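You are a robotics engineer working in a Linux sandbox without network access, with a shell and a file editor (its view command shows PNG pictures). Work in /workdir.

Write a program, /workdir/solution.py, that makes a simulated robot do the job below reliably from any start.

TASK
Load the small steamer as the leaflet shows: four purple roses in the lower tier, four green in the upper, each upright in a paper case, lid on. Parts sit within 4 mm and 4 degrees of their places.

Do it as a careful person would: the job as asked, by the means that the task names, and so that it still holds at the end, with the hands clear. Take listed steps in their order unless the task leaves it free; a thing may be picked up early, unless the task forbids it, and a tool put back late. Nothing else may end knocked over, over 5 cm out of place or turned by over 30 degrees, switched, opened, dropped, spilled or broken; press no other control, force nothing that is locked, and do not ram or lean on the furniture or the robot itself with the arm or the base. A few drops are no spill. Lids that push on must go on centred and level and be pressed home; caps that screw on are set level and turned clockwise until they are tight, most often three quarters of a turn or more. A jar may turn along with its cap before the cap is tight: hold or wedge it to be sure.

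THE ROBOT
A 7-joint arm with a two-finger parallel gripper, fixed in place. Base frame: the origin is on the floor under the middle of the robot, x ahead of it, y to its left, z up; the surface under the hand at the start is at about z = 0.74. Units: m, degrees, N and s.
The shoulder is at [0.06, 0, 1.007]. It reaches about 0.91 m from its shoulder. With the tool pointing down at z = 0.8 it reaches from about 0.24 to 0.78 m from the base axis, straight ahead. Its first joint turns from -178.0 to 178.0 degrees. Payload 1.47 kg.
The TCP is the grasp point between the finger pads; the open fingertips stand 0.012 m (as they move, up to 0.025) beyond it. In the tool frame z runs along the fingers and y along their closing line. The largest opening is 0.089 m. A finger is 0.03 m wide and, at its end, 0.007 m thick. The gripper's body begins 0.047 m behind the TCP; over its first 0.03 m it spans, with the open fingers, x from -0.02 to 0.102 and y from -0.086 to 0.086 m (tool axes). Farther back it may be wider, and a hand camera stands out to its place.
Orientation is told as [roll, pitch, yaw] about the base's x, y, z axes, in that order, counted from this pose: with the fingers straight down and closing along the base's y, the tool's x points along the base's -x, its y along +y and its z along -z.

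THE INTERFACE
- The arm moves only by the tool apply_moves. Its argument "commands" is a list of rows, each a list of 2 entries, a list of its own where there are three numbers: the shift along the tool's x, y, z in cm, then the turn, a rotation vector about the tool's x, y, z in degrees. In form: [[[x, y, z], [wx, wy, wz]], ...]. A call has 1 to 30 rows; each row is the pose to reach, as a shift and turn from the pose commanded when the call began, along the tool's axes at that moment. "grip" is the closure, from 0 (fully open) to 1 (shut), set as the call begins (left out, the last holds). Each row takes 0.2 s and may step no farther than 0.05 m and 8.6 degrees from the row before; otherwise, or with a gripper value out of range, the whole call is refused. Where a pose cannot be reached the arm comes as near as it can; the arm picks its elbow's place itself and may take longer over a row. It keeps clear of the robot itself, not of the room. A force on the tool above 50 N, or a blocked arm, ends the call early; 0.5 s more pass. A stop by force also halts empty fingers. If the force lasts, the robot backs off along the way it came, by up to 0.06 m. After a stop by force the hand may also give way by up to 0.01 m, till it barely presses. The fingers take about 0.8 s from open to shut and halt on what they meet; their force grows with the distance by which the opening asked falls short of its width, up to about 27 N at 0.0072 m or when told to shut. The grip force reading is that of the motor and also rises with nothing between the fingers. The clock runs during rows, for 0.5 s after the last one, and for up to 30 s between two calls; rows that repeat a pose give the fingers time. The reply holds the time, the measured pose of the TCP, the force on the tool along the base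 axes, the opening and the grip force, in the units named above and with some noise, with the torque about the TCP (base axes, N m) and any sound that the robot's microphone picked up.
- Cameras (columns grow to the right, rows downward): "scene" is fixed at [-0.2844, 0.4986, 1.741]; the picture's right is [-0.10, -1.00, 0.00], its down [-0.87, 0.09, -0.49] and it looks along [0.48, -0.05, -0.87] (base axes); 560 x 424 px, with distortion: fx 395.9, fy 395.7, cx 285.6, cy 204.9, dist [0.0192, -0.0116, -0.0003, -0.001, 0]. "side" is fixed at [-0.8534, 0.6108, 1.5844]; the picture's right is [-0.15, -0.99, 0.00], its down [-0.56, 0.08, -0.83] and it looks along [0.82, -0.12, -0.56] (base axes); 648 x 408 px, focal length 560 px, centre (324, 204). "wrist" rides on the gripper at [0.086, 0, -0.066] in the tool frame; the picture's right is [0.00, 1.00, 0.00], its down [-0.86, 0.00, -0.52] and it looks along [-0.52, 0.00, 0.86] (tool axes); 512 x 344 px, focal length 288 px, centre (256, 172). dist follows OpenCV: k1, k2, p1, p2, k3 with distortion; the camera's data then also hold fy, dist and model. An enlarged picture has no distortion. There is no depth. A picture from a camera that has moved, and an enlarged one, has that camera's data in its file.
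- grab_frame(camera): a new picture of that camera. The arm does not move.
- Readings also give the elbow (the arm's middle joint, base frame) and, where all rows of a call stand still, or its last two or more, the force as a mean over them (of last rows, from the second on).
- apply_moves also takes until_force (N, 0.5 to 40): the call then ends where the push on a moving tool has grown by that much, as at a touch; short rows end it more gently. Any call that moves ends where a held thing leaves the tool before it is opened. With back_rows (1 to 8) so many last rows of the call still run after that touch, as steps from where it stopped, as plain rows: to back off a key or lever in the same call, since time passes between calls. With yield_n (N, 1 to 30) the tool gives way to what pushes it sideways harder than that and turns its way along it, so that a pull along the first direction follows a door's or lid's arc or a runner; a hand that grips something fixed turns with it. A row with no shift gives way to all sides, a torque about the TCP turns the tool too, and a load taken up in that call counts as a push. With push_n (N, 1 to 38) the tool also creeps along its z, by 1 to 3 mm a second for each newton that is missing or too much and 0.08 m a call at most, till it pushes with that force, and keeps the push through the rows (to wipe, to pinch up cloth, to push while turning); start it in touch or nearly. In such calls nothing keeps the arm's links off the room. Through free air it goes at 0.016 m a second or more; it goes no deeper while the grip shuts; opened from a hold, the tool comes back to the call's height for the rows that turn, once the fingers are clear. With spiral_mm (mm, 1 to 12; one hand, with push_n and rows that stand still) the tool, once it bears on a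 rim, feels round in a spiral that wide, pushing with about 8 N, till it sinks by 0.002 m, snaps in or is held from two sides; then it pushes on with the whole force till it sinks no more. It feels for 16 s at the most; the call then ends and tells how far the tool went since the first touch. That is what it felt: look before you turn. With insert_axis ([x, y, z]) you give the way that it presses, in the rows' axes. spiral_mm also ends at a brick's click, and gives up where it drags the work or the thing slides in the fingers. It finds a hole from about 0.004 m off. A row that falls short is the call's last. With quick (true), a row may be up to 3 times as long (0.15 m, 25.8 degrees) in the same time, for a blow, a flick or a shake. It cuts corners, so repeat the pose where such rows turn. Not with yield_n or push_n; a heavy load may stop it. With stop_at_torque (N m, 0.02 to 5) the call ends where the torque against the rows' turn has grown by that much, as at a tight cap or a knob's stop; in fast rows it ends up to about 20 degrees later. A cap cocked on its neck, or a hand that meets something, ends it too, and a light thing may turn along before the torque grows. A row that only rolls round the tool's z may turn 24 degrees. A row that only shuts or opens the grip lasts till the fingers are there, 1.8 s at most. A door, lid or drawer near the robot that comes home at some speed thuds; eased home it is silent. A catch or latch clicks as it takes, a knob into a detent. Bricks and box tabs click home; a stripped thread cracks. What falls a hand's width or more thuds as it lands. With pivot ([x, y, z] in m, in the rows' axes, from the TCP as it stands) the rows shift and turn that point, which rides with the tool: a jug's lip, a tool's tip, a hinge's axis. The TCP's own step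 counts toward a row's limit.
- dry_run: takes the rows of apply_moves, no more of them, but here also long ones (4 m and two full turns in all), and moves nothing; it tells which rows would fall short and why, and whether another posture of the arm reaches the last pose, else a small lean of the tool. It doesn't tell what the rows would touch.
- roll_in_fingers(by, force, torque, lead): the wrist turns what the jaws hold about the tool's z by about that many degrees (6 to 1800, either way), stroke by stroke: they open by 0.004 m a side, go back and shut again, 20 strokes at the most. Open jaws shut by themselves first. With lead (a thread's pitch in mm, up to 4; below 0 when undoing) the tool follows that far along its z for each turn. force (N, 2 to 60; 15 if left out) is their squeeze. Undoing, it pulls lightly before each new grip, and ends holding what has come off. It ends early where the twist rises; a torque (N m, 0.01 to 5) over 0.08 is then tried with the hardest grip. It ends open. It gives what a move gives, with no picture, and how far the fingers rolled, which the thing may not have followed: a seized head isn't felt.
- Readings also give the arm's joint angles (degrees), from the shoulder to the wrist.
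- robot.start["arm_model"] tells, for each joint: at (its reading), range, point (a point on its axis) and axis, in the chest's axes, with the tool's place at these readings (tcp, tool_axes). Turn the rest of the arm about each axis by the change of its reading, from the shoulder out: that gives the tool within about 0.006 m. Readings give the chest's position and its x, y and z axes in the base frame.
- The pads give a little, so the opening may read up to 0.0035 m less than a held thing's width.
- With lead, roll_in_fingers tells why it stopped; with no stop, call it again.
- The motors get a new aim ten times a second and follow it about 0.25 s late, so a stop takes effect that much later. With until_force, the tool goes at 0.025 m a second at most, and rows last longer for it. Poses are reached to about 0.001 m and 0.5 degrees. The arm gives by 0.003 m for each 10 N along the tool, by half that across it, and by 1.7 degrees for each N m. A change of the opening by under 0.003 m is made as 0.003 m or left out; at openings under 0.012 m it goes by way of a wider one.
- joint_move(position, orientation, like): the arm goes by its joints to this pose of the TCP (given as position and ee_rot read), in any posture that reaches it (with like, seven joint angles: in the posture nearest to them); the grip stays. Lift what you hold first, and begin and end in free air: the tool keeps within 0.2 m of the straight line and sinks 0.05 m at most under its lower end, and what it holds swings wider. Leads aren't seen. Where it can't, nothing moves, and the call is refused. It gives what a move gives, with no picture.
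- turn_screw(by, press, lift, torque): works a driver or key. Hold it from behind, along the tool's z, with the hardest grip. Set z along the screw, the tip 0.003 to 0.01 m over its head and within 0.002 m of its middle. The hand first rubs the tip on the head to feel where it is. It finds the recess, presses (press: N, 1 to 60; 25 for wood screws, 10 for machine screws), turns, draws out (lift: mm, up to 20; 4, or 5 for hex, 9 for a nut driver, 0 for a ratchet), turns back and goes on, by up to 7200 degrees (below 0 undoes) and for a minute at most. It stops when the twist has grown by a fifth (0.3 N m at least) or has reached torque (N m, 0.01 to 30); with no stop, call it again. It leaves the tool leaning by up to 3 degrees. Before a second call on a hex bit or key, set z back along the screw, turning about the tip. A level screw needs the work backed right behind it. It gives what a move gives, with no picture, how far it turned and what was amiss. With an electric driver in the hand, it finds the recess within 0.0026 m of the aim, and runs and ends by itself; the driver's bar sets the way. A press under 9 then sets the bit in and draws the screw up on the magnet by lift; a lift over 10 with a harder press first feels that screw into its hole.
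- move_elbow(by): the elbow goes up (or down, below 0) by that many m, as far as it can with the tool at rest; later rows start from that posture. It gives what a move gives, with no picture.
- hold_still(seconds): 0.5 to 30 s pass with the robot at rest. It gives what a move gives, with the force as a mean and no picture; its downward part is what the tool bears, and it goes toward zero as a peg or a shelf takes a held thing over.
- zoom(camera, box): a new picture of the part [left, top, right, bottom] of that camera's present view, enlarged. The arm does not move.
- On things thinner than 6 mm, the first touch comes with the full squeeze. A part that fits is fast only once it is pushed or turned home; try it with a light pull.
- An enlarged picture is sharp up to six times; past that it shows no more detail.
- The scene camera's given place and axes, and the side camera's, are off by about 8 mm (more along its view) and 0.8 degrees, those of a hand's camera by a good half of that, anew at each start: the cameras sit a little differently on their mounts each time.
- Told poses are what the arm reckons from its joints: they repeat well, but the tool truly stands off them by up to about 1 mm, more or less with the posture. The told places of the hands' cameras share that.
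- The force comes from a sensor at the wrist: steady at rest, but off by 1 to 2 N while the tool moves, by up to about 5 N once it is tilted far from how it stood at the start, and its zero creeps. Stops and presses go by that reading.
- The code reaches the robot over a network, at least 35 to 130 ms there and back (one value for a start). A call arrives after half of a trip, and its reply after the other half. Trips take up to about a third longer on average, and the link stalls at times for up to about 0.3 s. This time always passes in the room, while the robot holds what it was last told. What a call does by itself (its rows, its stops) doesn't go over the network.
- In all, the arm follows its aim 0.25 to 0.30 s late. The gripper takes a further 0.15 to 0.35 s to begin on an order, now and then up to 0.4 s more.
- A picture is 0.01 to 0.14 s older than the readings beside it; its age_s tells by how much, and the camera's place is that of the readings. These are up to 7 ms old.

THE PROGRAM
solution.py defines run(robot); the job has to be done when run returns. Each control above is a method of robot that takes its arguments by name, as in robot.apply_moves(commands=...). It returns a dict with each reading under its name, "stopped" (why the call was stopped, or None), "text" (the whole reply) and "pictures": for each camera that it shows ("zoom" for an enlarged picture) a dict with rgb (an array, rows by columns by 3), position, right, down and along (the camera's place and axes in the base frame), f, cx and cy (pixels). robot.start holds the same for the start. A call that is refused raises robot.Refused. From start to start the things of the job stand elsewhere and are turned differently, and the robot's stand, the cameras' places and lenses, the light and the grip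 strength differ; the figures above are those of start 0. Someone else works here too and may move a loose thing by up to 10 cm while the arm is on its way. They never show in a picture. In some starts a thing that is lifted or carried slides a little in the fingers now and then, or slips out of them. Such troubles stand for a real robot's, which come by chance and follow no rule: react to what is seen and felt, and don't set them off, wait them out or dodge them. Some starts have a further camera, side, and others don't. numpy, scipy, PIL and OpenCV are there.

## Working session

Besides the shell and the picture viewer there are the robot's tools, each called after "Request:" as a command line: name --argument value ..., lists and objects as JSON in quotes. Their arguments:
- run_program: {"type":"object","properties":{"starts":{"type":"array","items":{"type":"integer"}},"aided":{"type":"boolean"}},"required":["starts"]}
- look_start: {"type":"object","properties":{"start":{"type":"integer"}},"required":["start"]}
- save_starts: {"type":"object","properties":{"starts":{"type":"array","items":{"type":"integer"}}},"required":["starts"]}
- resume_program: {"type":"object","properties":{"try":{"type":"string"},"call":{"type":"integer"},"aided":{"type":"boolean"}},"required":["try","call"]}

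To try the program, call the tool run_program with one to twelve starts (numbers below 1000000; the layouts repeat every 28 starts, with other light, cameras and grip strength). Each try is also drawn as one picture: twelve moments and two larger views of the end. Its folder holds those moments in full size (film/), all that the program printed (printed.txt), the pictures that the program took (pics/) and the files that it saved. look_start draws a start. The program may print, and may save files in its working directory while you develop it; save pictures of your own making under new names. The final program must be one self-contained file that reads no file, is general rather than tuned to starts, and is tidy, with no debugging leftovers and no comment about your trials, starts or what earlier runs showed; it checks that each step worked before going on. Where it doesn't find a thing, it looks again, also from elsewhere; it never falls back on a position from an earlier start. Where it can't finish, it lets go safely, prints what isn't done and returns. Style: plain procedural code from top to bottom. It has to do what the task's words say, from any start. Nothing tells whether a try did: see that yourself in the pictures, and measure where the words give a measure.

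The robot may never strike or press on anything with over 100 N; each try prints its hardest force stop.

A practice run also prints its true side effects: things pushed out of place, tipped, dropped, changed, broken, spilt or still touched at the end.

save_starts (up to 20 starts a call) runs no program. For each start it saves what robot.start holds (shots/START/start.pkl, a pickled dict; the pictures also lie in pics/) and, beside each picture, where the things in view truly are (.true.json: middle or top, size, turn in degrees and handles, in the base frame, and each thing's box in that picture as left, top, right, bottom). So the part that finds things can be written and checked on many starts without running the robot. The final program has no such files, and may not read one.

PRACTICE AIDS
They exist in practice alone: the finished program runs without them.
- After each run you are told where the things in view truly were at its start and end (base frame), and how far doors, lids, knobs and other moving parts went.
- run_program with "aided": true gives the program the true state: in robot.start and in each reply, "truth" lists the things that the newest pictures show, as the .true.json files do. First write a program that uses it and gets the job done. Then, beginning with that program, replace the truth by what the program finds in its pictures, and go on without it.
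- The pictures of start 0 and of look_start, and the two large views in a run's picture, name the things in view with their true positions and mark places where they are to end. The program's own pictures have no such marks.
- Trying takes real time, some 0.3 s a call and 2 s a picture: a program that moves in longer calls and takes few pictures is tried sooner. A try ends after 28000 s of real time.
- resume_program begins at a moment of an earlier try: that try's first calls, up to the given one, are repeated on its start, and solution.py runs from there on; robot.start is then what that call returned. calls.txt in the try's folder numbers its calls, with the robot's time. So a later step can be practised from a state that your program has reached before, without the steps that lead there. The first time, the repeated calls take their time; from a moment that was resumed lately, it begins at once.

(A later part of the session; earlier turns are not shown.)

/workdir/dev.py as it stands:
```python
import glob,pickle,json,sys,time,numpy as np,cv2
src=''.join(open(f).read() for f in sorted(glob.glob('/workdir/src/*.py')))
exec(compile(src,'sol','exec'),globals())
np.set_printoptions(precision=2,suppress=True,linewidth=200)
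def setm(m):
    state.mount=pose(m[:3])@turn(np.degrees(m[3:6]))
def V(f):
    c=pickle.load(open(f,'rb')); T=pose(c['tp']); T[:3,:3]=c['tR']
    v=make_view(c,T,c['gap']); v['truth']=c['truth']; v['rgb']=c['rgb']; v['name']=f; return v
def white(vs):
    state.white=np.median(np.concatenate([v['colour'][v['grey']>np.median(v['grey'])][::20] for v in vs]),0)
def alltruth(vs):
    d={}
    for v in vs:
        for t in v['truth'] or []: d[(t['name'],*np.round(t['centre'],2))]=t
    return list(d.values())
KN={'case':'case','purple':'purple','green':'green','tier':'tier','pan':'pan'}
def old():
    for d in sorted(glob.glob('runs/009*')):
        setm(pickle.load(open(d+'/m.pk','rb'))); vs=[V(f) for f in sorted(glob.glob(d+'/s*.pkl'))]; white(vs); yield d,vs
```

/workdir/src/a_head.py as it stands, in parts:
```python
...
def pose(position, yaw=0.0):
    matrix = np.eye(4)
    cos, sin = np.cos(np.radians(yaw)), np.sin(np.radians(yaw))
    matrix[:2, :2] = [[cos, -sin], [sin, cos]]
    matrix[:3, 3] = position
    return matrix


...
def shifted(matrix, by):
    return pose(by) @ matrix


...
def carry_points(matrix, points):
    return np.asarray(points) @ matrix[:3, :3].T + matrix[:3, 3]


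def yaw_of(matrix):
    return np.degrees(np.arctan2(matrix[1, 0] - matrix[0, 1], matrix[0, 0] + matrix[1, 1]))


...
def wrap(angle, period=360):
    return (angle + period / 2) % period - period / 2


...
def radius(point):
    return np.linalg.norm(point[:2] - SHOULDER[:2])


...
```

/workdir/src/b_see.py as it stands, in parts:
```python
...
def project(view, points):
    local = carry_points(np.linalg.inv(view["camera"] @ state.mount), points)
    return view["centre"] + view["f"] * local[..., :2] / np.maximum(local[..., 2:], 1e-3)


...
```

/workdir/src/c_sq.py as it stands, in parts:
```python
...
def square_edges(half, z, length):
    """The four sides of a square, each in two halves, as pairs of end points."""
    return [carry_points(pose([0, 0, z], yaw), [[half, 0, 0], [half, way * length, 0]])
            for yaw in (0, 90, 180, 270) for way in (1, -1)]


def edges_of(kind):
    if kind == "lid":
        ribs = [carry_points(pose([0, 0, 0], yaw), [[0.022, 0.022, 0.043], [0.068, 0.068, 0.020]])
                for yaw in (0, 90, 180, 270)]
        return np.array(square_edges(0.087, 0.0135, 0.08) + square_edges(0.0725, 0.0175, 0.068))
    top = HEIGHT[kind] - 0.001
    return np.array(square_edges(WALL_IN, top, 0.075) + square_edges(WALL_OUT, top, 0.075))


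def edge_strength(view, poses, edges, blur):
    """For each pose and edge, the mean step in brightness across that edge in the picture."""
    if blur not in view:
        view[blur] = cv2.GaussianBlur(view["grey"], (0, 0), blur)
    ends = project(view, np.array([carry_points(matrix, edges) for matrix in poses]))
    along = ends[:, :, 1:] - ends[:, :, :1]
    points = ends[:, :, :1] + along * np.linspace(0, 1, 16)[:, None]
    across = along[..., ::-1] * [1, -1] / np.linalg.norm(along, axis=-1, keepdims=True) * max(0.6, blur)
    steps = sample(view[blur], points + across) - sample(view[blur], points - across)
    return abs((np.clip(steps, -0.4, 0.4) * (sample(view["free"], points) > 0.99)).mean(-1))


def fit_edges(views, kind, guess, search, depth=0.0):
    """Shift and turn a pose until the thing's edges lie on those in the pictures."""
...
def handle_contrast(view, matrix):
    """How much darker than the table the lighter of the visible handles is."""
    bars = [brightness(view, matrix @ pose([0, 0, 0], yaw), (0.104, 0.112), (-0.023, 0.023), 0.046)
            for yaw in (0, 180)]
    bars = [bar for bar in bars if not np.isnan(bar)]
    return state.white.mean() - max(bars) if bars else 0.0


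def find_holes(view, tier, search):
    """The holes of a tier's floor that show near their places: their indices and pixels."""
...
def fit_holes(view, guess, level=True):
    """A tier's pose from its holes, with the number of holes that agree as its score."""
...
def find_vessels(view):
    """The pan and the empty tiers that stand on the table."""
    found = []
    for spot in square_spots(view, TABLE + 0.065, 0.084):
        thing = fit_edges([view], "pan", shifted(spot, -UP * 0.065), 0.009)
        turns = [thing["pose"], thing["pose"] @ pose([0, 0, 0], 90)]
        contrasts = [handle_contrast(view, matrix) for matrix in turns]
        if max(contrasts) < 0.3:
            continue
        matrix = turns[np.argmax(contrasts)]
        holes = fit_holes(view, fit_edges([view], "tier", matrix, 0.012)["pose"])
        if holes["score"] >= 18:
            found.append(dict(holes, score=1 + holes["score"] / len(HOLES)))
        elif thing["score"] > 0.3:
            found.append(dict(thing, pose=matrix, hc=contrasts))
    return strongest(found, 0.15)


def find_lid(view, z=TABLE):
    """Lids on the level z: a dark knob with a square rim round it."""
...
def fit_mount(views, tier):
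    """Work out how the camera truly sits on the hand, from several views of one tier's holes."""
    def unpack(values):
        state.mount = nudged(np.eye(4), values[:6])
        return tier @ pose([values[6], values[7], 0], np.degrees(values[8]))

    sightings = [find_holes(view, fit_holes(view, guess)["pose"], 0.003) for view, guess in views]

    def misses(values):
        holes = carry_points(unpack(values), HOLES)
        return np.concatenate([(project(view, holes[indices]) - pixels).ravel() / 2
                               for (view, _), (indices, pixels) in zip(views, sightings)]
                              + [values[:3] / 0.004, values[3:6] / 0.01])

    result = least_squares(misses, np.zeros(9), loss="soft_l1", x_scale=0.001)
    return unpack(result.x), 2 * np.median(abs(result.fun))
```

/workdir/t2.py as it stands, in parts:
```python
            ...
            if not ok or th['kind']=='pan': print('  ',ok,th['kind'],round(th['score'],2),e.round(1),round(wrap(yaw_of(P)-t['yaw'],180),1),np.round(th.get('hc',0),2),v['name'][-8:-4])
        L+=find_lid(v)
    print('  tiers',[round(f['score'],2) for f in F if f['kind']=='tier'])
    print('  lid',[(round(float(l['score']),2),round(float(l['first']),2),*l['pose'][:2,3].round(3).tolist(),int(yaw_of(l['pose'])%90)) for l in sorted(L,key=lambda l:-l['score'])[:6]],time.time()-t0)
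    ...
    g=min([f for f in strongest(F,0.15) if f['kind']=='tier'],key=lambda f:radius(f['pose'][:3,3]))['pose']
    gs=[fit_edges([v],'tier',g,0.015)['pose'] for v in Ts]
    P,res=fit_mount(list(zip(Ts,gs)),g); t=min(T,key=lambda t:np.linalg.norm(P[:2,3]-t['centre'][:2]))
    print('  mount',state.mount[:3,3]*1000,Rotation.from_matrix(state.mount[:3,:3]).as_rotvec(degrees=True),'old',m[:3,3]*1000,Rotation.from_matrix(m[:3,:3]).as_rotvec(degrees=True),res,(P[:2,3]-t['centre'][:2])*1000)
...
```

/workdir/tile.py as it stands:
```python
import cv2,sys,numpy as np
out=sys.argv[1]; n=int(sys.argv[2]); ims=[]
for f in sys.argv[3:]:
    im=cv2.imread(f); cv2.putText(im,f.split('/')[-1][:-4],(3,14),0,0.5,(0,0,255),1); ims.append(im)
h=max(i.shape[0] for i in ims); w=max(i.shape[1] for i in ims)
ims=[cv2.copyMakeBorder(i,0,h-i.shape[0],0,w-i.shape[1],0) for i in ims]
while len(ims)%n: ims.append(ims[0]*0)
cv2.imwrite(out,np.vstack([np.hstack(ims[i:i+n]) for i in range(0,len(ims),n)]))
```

```bash
cd /workdir; python - <<'E'
s=open('src/c_sq.py').read()
s=s.replace('''        holes = fit_holes(view, fit_edges([view], "tier", matrix, 0.012)["pose"])
        if holes["score"] >= 18:
            found.append(dict(holes, score=1 + holes["score"] / len(HOLES)))
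''','''        tier = fit_edges([view], "tier", matrix, 0.012)
        holes = fit_holes(view, tier["pose"], level=False)["score"]
        if holes >= 15:
            found.append(dict(tier, score=1 + holes / len(HOLES)))
''')
s=s.replace('''    sightings = [find_holes(view, fit_holes(view, guess)["pose"], 0.003) for view, guess in views]
''','''    guesses = [fit_edges([view], "tier", tier, 0.015)["pose"] for view in views]
    sightings = [find_holes(view, fit_holes(view, guess, level=False)["pose"], 0.003)
                 for view, guess in zip(views, guesses)]
''').replace('for (view, _), (indices, pixels) in','for view, (indices, pixels) in').replace('values[:3] / 0.004','values[:3] / 0.008')
open('src/c_sq.py','w').write(s)
s=open('t2.py').read()
s=s.replace("    gs=[fit_edges([v],'tier',g,0.015)['pose'] for v in Ts]\n","").replace("list(zip(Ts,gs))","Ts")
s=s.replace("        L+=find_lid(v)\n","        state.mount=m; L+=find_lid(v); state.mount=np.eye(4)\n")
open('t2.py','w').write(s)
E
python t2.py
```

```text
runs/009_start0
   False tier 1.37 [ 11.1 -35.3] -0.8 0 /sA0
   True pan 0.41 [-9.8  5.8] 0.6 [-0.08  0.77] sA48
   False pan 0.33 [-32.8  14.8] 0.7 [0.16 0.65] sA72
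  tiers [1.37, 1.92, 1.9, 1.73]
  lid [(0.4, 0.38, 0.311, 0.35, 45), (0.33, 0.5, 0.308, 0.35, 45), (0.22, 0.22, 0.385, 0.558, 46), (0.22, 0.34, 0.262, 0.167, 0), (0.21, 0.42, 0.571, 0.148, 51), (0.21, 0.28, 0.228, 0.608, 41)] 6.591662883758545
  mount [ 2.57 -2.66 12.87] [-0.29  0.02 -0.08] old [ 2.04 -2.   12.74] [-0.17  0.13 -0.08] 0.4177696824048951 [-1.16  0.12]
  pan 0.36 [-1.54 -0.64] 0.5  pan 0.35 [-11.8  -10.48] 0.6  pan 0.3 [-11.06  -8.32] 0.4
runs/009_start1
   True pan 0.47 [ 5.8 -1.5] -0.3 [0.33 0.67] /sA0
  tiers [1.8, 1.86, 1.59, 1.96]
  lid [(0.37, 0.53, 0.449, -0.031, 77), (0.23, 0.2, 0.256, 0.155, 3), (0.22, 0.39, 0.667, 0.068, 1), (0.2, 0.37, 0.754, -0.381, 85), (0.19, 0.26, 0.722, 0.302, 48), (0.19, 0.23, 0.515, 0.726, 20)] 6.691720724105835
  mount [-0.75  1.66  3.1 ] [-0.47 -0.17  0.02] old [-0.61  1.19  2.99] [-0.56 -0.21  0.02] 0.3331077528455637 [-0.24  0.22]
  pan 0.35 [1.46 0.68] 0.0  pan 0.37 [1.17 0.16] -0.9  pan 0.36 [1.13 1.25] 0.2
runs/009_start2
   True pan 0.36 [ 4.  -2.7] 0.8 [0.09 0.72] sA24
   True pan 0.34 [ 4.2 -3.9] -0.2 [0.11 0.92] sA48
  tiers [1.73, 1.98, 1.86, 1.98]
  lid [(0.36, 0.47, 0.414, 0.313, 41), (0.34, 0.46, 0.416, 0.312, 42), (0.3, 0.46, 0.416, 0.312, 42), (0.23, 0.37, 0.681, 0.316, 45), (0.21, 0.3, 0.485, 0.614, 43), (0.21, 0.4, 0.456, 0.541, 42)] 6.843867063522339
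  mount [-4.05 -1.6   0.81] [-0.14 -0.17 -0.07] old [-3.28 -1.3   0.71] [-0.09 -0.31 -0.07] 0.2497785761615963 [-0.29 -0.12]
  pan 0.33 [ 0.48 -0.08] -0.3  pan 0.35 [ 1.01 -0.07] -0.1  pan 0.35 [-0.23  0.47] 0.3
runs/009_start4
   True pan 0.34 [-4.4  1. ] -0.4 [0.3  0.79] sA48
  tiers [1.78, 1.82, 1.96]
  lid [(0.31, 0.48, 0.387, 0.344, 44), (0.31, 0.51, 0.385, 0.343, 44), (0.31, 0.41, 0.385, 0.345, 44), (0.26, 0.34, 0.499, 0.477, 44), (0.23, 0.28, 0.41, 0.593, 44), (0.21, 0.17, 0.003, 0.358, 2)] 5.632617950439453
  mount [ 0.4  -2.32 11.22] [-0.1   0.25  0.05] old [ 0.3  -1.88 11.04] [-0.01  0.27  0.05] 0.31183341966222144 [ 0.42 -0.32]
  pan 0.31 [-10.17 -11.28] -1.1  pan 0.35 [-10.02 -11.11] -0.6  pan 0.34 [-1.07  1.07] 0.2
runs/009_start5
   True pan 0.37 [ -7.2 -10.9] 0.0 [0.26 0.72] sA24
   True pan 0.42 [ 1.4 -2. ] -0.4 [-0.01  0.9 ] sA48
  tiers [2.0, 1.82, 1.63, 1.92]
  lid [(0.34, 0.51, 0.425, 0.237, 45), (0.27, 0.48, 0.414, 0.23, 44), (0.24, 0.42, 0.539, 0.107, 44), (0.23, 0.32, 0.433, 0.487, 43), (0.22, 0.43, 0.545, 0.173, 24), (0.19, 0.2, 0.735, 0.023, 50)] 6.790218830108643
  mount [-4.17 -2.86 -3.09] [-0.11 -0.15 -0.03] old [-3.35 -2.24 -3.17] [ 0.   -0.31 -0.03] 0.3053052196209265 [-0.34 -0.41]
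  pan 0.37 [-0.5   0.35] -0.2  pan 0.42 [-0.07 -0.27] -0.2  pan 0.39 [-1.01  1.47] 0.5
runs/009_start8
   False tier 1.57 [-19.9  27. ] 0.3 0 sA48
   True pan 0.3 [-4.2  4.5] 0.6 [0.16 1.01] sA72
  tiers [1.59, 1.71, 1.57, 1.59]
  lid [(0.4, 0.32, 0.428, 0.33, 45), (0.4, 0.51, 0.427, 0.333, 45), (0.31, 0.44, 0.426, 0.331, 46), (0.22, 0.29, 0.441, 0.67, 41), (0.22, 0.32, 0.54, 0.221, 46), (0.21, 0.26, 0.456, 0.147, 51)] 5.609652042388916
  mount [ 6.69 -0.69  2.54] [-0.43 -0.12  0.14] old [ 5.92 -0.55  2.46] [-0.42  0.03  0.15] 0.5137775561346771 [-1.09 -0.26]
  pan 0.34 [-0.92 -1.96] 0.4  pan 0.37 [ 0.74 -3.12] 0.6  pan 0.34 [-1.3  -1.59] 0.4
```

```bash
cd /workdir; python tile.py v/t.png 4 runs/009_start{0,4,8,1,2,5}/P?.png
```

```text
(no output)
```

View /workdir/v/t.png

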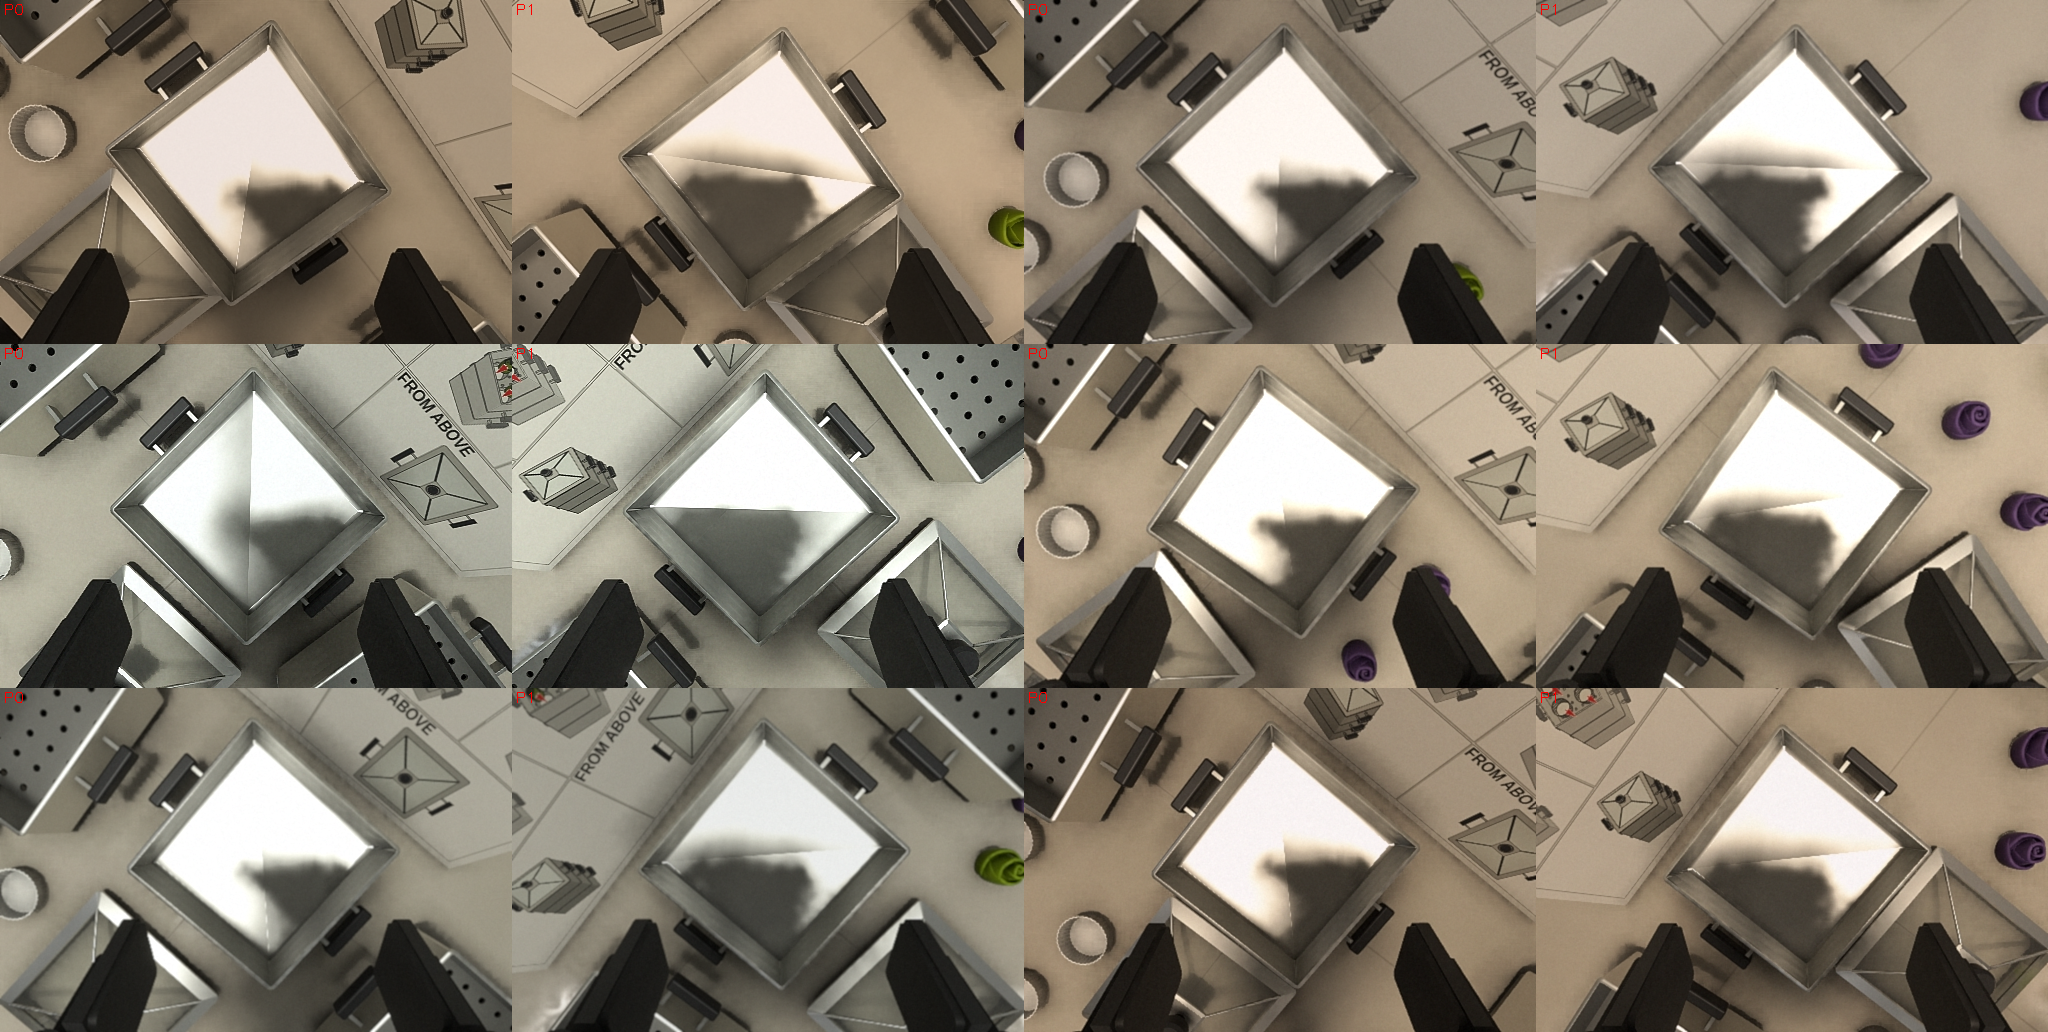

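```bash
cd /workdir; cat > t3.py <<'E'
from dev import *
data=[]
for d,vs in old():
    T=alltruth(vs); Ts=[V(f) for f in sorted(glob.glob(d+'/T?.pkl'))]
    t=min([t for t in T if 'tier' in t['name']],key=lambda t:radius(np.array(t['centre'])))
    state.mount=np.eye(4); P,res=fit_mount(Ts,pose([*t['centre'][:2],TABLE],t['yaw'])); M=state.mount
    pickle.dump(M,open(d+'/M.pk','wb'))
    Ps=[V(f) for f in sorted(glob.glob(d+'/P?.pkl'))]; t=[t for t in T if 'pan' in t['name']][0]; g=pose([*t['centre'][:2],TABLE],t['yaw'])
    g=fit_edges(Ps,'pan',g,0.002)['pose']
    data.append((M,Ts,P,Ps+[v for v in vs if abs(project(v,g[:3,3])-v['centre']).max()<200],g))
def scan(which,rs,zs,make,name):
    S=np.zeros((len(zs),len(rs)))
    for M,Ts,P,Ps,g in data:
        state.mount=M
        for v in (Ts if which=='tier' else Ps):
            for i,z in enumerate(zs):
                E=np.array([make(r,z) for r in rs]); n=E.shape[1]
                S[i]+=np.sqrt(edge_strength(v,[P if which=='tier' else g],E.reshape(-1,2,3),0.5)).reshape(len(rs),n).mean(1)
    pk=np.argwhere((S==maximum_filter(S,5))); pk=sorted(pk,key=lambda p:-S[tuple(p)])[:5]
    print(name,[(float(round(rs[j]*1000,1)),float(round(zs[i]*1000,1)),round(float(S[i,j]/S.max()),2)) for i,j in pk])
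    im=cv2.resize(((S-S.min())/np.ptp(S))[::-1],(300,400),interpolation=cv2.INTER_NEAREST); return (im**1.5*255).astype(np.uint8)
A=lambda a,b,s=0.5:np.arange(a,b+.01,s)/1000
sq=lambda r,z:square_edges(r,z,0.065)
hx=lambda r,z:[carry_points(pose([0,0,0],y),[[r,-0.024,z],[r,0.024,z]]) for y in (0,180)]
hy=lambda r,z:[carry_points(pose([0,0,0],y),[[0.104,s*r,z],[0.112,s*r,z]]) for y in (0,180) for s in (1,-1)]
ims=[scan('pan',A(65,90),A(-3,25,1),sq,'pan floor'),scan('pan',A(75,92),A(50,68,1),sq,'pan rim'),scan('pan',A(96,120),A(28,56,1),hx,'pan hx'),scan('pan',A(20,35),A(28,56,1),hy,'pan hy'),scan('tier',A(65,90),A(-3,25,1),sq,'tier floor'),scan('tier',A(75,92),A(62,80,1),sq,'tier rim')]
cv2.imwrite('v/t.png',np.hstack(ims))
E
python t3.py
```

```text
pan floor [(82.5, 0.0, 1.0), (81.0, 10.0, 0.99), (90.0, 25.0, 0.51), (90.0, 7.0, 0.49), (90.0, 20.0, 0.49)]
pan rim [(85.5, 59.0, 1.0), (83.5, 64.0, 0.99), (82.0, 60.0, 0.93), (75.0, 50.0, 0.5), (78.5, 53.0, 0.47)]
pan hx [(114.0, 45.0, 1.0), (112.5, 47.0, 0.99), (102.0, 49.0, 0.93), (105.0, 40.0, 0.85), (106.5, 36.0, 0.81)]
pan hy [(28.0, 42.0, 1.0), (27.0, 29.0, 0.9), (23.0, 28.0, 0.7), (20.0, 56.0, 0.23)]
tier floor [(84.0, 14.0, 1.0), (88.5, -3.0, 0.88), (70.0, 11.0, 0.81), (77.0, -3.0, 0.66), (74.5, 25.0, 0.65)]
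tier rim [(82.5, 71.0, 1.0), (84.0, 75.0, 0.72), (92.0, 75.0, 0.35), (75.0, 62.0, 0.31), (80.0, 65.0, 0.24)]
```

View /workdir/v/t.png

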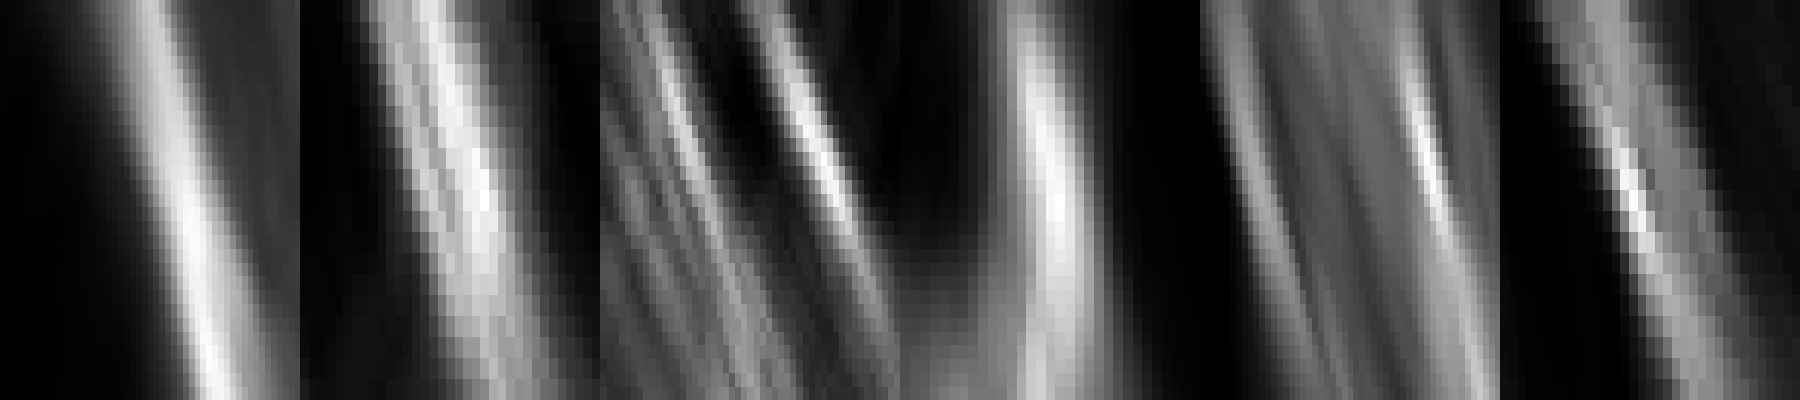

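```bash
cd /workdir; python - <<'E'
s=open('src/c_sq.py').read()
i=s.index('def edges_of'); j=s.index('def edge_strength')
s=s[:i]+'''def edges_of(kind):
    if kind == "lid":
        ribs = [carry_points(pose([0, 0, 0], yaw), [[0.022, 0.022, 0.043], [0.068, 0.068, 0.020]])
                for yaw in (0, 90, 180, 270)]
        return np.array(square_edges(0.087, 0.0135, 0.08) + square_edges(0.0725, 0.0175, 0.068) + ribs * RIBS)
    top = HEIGHT[kind] - 0.001
    bar = [[[0.114, 0, 0], [0.114, way * 0.025, 0]] for way in (1, -1)]
    bar += [[[0.104, y, 0], [0.112, y, 0]] for y in (-0.028, 0.028)]
    handles = [carry_points(pose([0, 0, top - 0.015], yaw), edge) for yaw in (0, 180) for edge in bar]
    return np.array(square_edges(WALL_IN, top, 0.075) + square_edges(WALL_OUT, top, 0.075)
                    + square_edges(WALL_IN, top - 0.057, 0.07) * FL + handles * HD)


RIBS, FL, HD = 0, 1, 1


'''+s[j:]
open('src/c_sq.py','w').write(s)
s=open('dev.py').read()
s=s.replace("setm(pickle.load(open(d+'/m.pk','rb')));","state.mount=pickle.load(open(d+'/M.pk','rb'));")
open('dev.py','w').write(s)
E
cat > t3.py <<'E'
import dev
from dev import *
rng=np.random.default_rng(0)
for FL,HD in ((0,1),(1,0),(1,1),(1,2),(0,2)):
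  dev.FL,dev.HD=FL,HD; E2=[];E1=[]; E3=[]
  for d,vs in old():
    T=alltruth(vs); Ps=[V(f) for f in sorted(glob.glob(d+'/P?.pkl'))]; t=[t for t in T if 'pan' in t['name']][0]; g=pose([*t['centre'][:2],TABLE],t['yaw'])
    sv=[v for v in vs if abs(project(v,g[:3,3])-v['centre']).max()<120]
    for k in range(4):
      g0=g@pose([*rng.uniform(-0.01,0.01,2),0],rng.uniform(-3,3))
      for vv,E in ((Ps,E2),(Ps[:1],E1),(Ps[1:],E1),(sv[:1],E3)):
        if vv: th=fit_edges(vv,'pan',g0,0.015); E.append([*(th['pose']-g)[:2,3]*1000,wrap(yaw_of(th['pose'])-t['yaw'],180),th['score']])
  for E in (E2,E1,E3):
    E=np.array(E); n=np.hypot(E[:,0],E[:,1]); print(FL,HD,'bad',(n>3.5).sum(),len(n),'err',np.percentile(n,[50,90,100]),'yaw',abs(E[:,2]).max().round(1),'score',E[:,3].min().round(2),end=' | ')
  print()
E
python t3.py
```

```text
0 1 bad 3 24 err [1.19 3.05 4.4 ] yaw 2.3 score 0.31 | 0 1 bad 6 48 err [1.23 4.06 5.45] yaw 2.0 score 0.27 | 0 1 bad 6 24 err [1.83 5.72 8.2 ] yaw 3.2 score 0.36 | 
1 0 bad 0 24 err [0.89 1.96 3.03] yaw 0.9 score 0.3 | 1 0 bad 0 48 err [1.74 2.69 2.77] yaw 0.9 score 0.32 | 1 0 bad 4 24 err [1.74 4.94 6.26] yaw 1.0 score 0.35 | 
1 1 bad 0 24 err [0.62 1.99 2.34] yaw 0.7 score 0.33 | 1 1 bad 0 48 err [1.22 3.19 3.35] yaw 1.2 score 0.33 | 1 1 bad 4 24 err [1.66 4.9  4.97] yaw 0.7 score 0.4 | 
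1 2 bad 0 24 err [0.62 2.15 2.44] yaw 0.7 score 0.34 | 1 2 bad 1 48 err [1.1  3.16 5.07] yaw 2.0 score 0.27 | 1 2 bad 5 24 err [1.65 4.97 8.08] yaw 3.2 score 0.34 | 
0 2 bad 1 24 err [1.   2.44 3.79] yaw 2.1 score 0.32 | 0 2 bad 5 48 err [1.29 3.47 6.22] yaw 2.6 score 0.3 | 0 2 bad 4 24 err [1.84 3.99 6.46] yaw 0.8 score 0.42 | 
```

```bash
cd /workdir; python - <<'E'
s=open('src/c_sq.py').read()
s=s.replace(" * FL + handles * HD"," + handles").replace("RIBS, FL, HD = 0, 1, 1","RIBS = 0")
s=s.replace('''        thing = fit_edges([view], "pan", shifted(spot, -UP * 0.065), 0.009)
        turns = [thing["pose"], thing["pose"] @ pose([0, 0, 0], 90)]
        contrasts = [handle_contrast(view, matrix) for matrix in turns]
        if max(contrasts) < 0.3:
            continue
        matrix = turns[np.argmax(contrasts)]
        tier = fit_edges([view], "tier", matrix, 0.012)
''','''        turns = [fit_edges([view], "pan", spot @ pose(-UP * 0.065, yaw), 0.014) for yaw in (0, 90)]
        pan = max(turns, key=lambda thing: handle_contrast(view, thing["pose"]))
        if handle_contrast(view, pan["pose"]) < 0.3:
            continue
        tier = fit_edges([view], "tier", pan["pose"], 0.014)
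''').replace('''        elif thing["score"] > 0.3:
            found.append(dict(thing, pose=matrix, hc=contrasts))
''','''        elif pan["score"] > 0.25:
            found.append(pan)
''')
open('src/c_sq.py','w').write(s)
E
cat > t2.py <<'E'
import dev
from dev import *
for d,vs in old():
    T=alltruth(vs); t0=time.time(); print(d); F=[]
    for v in vs:
        for th in find_vessels(v):
            P=th['pose']; ts=[t for t in T if 'steamer' in t['name']]; t=min(ts,key=lambda t:np.linalg.norm(P[:2,3]-t['centre'][:2])); e=(P[:2,3]-t['centre'][:2])*1000
            ok=th['kind'] in t['name'] and np.linalg.norm(e)<20; F.append(th)
            print('  ','' if ok else 'BAD',th['kind'],round(th['score'],2),e.round(0),round(wrap(yaw_of(P)-t['yaw'],180),1),project(v,P[:3,3]).round(),end=';')
    print()
    for dev.RIBS in (0,1):
      L=sum([find_lid(v) for v in vs],[])
      print('  lid',[(round(float(l['score']),2),*l['pose'][:2,3].round(3).tolist(),int(yaw_of(l['pose'])%90)) for l in sorted(L,key=lambda l:-l['score'])[:5]],round(time.time()-t0))
E
python t2.py
```

```text
runs/009_start0
   BAD tier 1.43 [ 32. -16.] -1.9 [ 88. 201.];    tier 1.92 [-2.  2.] -1.1 [254. 184.];    pan 0.47 [-3.  4.] -0.3 [224. 212.];    tier 1.9 [-3.  2.] -1.1 [245. 158.];    pan 0.29 [-6. -3.] -1.3 [395. 238.];    tier 1.71 [-1. -4.] -1.6 [436. 195.];
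  lid [(0.39, 0.311, 0.351, 44), (0.37, 0.309, 0.344, 44), (0.25, 0.336, 0.384, 43), (0.22, 0.384, 0.562, 45), (0.22, 0.228, 0.609, 42)] 8
  lid [(0.39, 0.311, 0.351, 45), (0.36, 0.309, 0.344, 45), (0.21, 0.336, 0.384, 44), (0.2, 0.227, 0.607, 43), (0.2, 0.384, 0.562, 45)] 11
runs/009_start1
    tier 1.8 [2. 1.] -0.2 [343.  87.];    pan 0.31 [2. 1.] -0.4 [111. 239.];    tier 1.86 [ 2. -1.] 0.1 [122.  95.];    tier 1.45 [  8. -13.] 4.0 [107. 214.];    pan 0.49 [1. 0.] -0.4 [275. 212.];    tier 1.96 [0. 1.] 0.3 [273. 188.];
  lid [(0.37, 0.449, -0.031, 77), (0.22, 0.257, 0.155, 4), (0.22, 0.667, 0.068, 1), (0.2, 0.754, -0.381, 85), (0.19, 0.723, 0.303, 47)] 8
  lid [(0.35, 0.449, -0.031, 78), (0.21, 0.603, 0.169, 39), (0.21, 0.664, 0.311, 1), (0.2, 0.257, 0.155, 3), (0.2, 0.754, -0.381, 85)] 11
runs/009_start2
    tier 1.73 [-1. -2.] -0.1 [ 96. 163.];    tier 1.98 [-1.  0.] 0.3 [292. 136.];    pan 0.36 [-1. -0.] -0.1 [127. 175.];    tier 1.86 [-1. -0.] 0.5 [152. 172.];    pan 0.39 [1. 0.] -0.1 [319. 159.];    tier 1.98 [-0.  0.] 0.7 [341. 167.];
  lid [(0.36, 0.414, 0.312, 42), (0.34, 0.416, 0.312, 42), (0.3, 0.417, 0.312, 42), (0.23, 0.681, 0.316, 45), (0.21, 0.456, 0.541, 42)] 8
  lid [(0.34, 0.413, 0.311, 42), (0.31, 0.416, 0.312, 42), (0.28, 0.416, 0.312, 42), (0.21, 0.487, 0.613, 44), (0.2, 0.681, 0.313, 47)] 11
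runs/009_start4
    tier 1.78 [-1. -4.] -0.4 [89. 89.];    tier 1.82 [-1.  0.] -0.3 [320.  69.];    pan 0.45 [1. 1.] -0.4 [255. 163.];    tier 1.96 [1. 0.] -0.3 [284. 143.];   BAD tier 1.43 [-33.  -3.] -0.3 [455. 197.];
  lid [(0.31, 0.387, 0.344, 44), (0.31, 0.385, 0.343, 44), (0.31, 0.385, 0.344, 44), (0.26, 0.499, 0.477, 44), (0.23, 0.41, 0.593, 44)] 9
  lid [(0.3, 0.385, 0.343, 44), (0.29, 0.386, 0.343, 45), (0.29, 0.385, 0.345, 44), (0.24, 0.499, 0.477, 44), (0.21, 0.41, 0.593, 44)] 12
runs/009_start5
    tier 2.0 [-2.  4.] -0.0 [186. 128.];    tier 1.82 [1. 3.] -0.1 [391. 140.];    pan 0.43 [-3.  1.] 0.1 [160. 222.];    tier 1.65 [-1. -0.] 0.1 [154. 215.];    pan 0.44 [-0.  1.] 0.4 [326. 213.];    tier 1.92 [-0.  1.] 0.2 [326. 207.];
  lid [(0.34, 0.425, 0.237, 45), (0.26, 0.423, 0.238, 44), (0.24, 0.545, 0.113, 44), (0.23, 0.434, 0.487, 43), (0.22, 0.544, 0.172, 24)] 10
  lid [(0.32, 0.424, 0.236, 45), (0.28, 0.423, 0.238, 44), (0.21, 0.433, 0.488, 43), (0.21, 0.538, 0.107, 44), (0.2, 0.544, 0.173, 24)] 13
runs/009_start8
    tier 1.59 [1. 3.] 0.2 [227. 141.];    tier 1.71 [-2.  1.] 0.0 [ 92. 159.];    tier 1.55 [-1.  2.] 0.0 [421. 173.];    pan 0.48 [-2.  1.] 0.6 [266. 147.];    tier 1.59 [-1.  0.] 0.4 [292. 134.];    pan 0.32 [ 1. -1.] 0.9 [457. 195.];
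  lid [(0.4, 0.428, 0.33, 45), (0.31, 0.434, 0.326, 45), (0.3, 0.425, 0.331, 46), (0.22, 0.44, 0.67, 41), (0.21, 0.539, 0.221, 46)] 9
  lid [(0.4, 0.428, 0.33, 46), (0.38, 0.427, 0.333, 45), (0.32, 0.426, 0.331, 47), (0.21, 0.536, 0.218, 45), (0.2, 0.439, 0.67, 38)] 12
```

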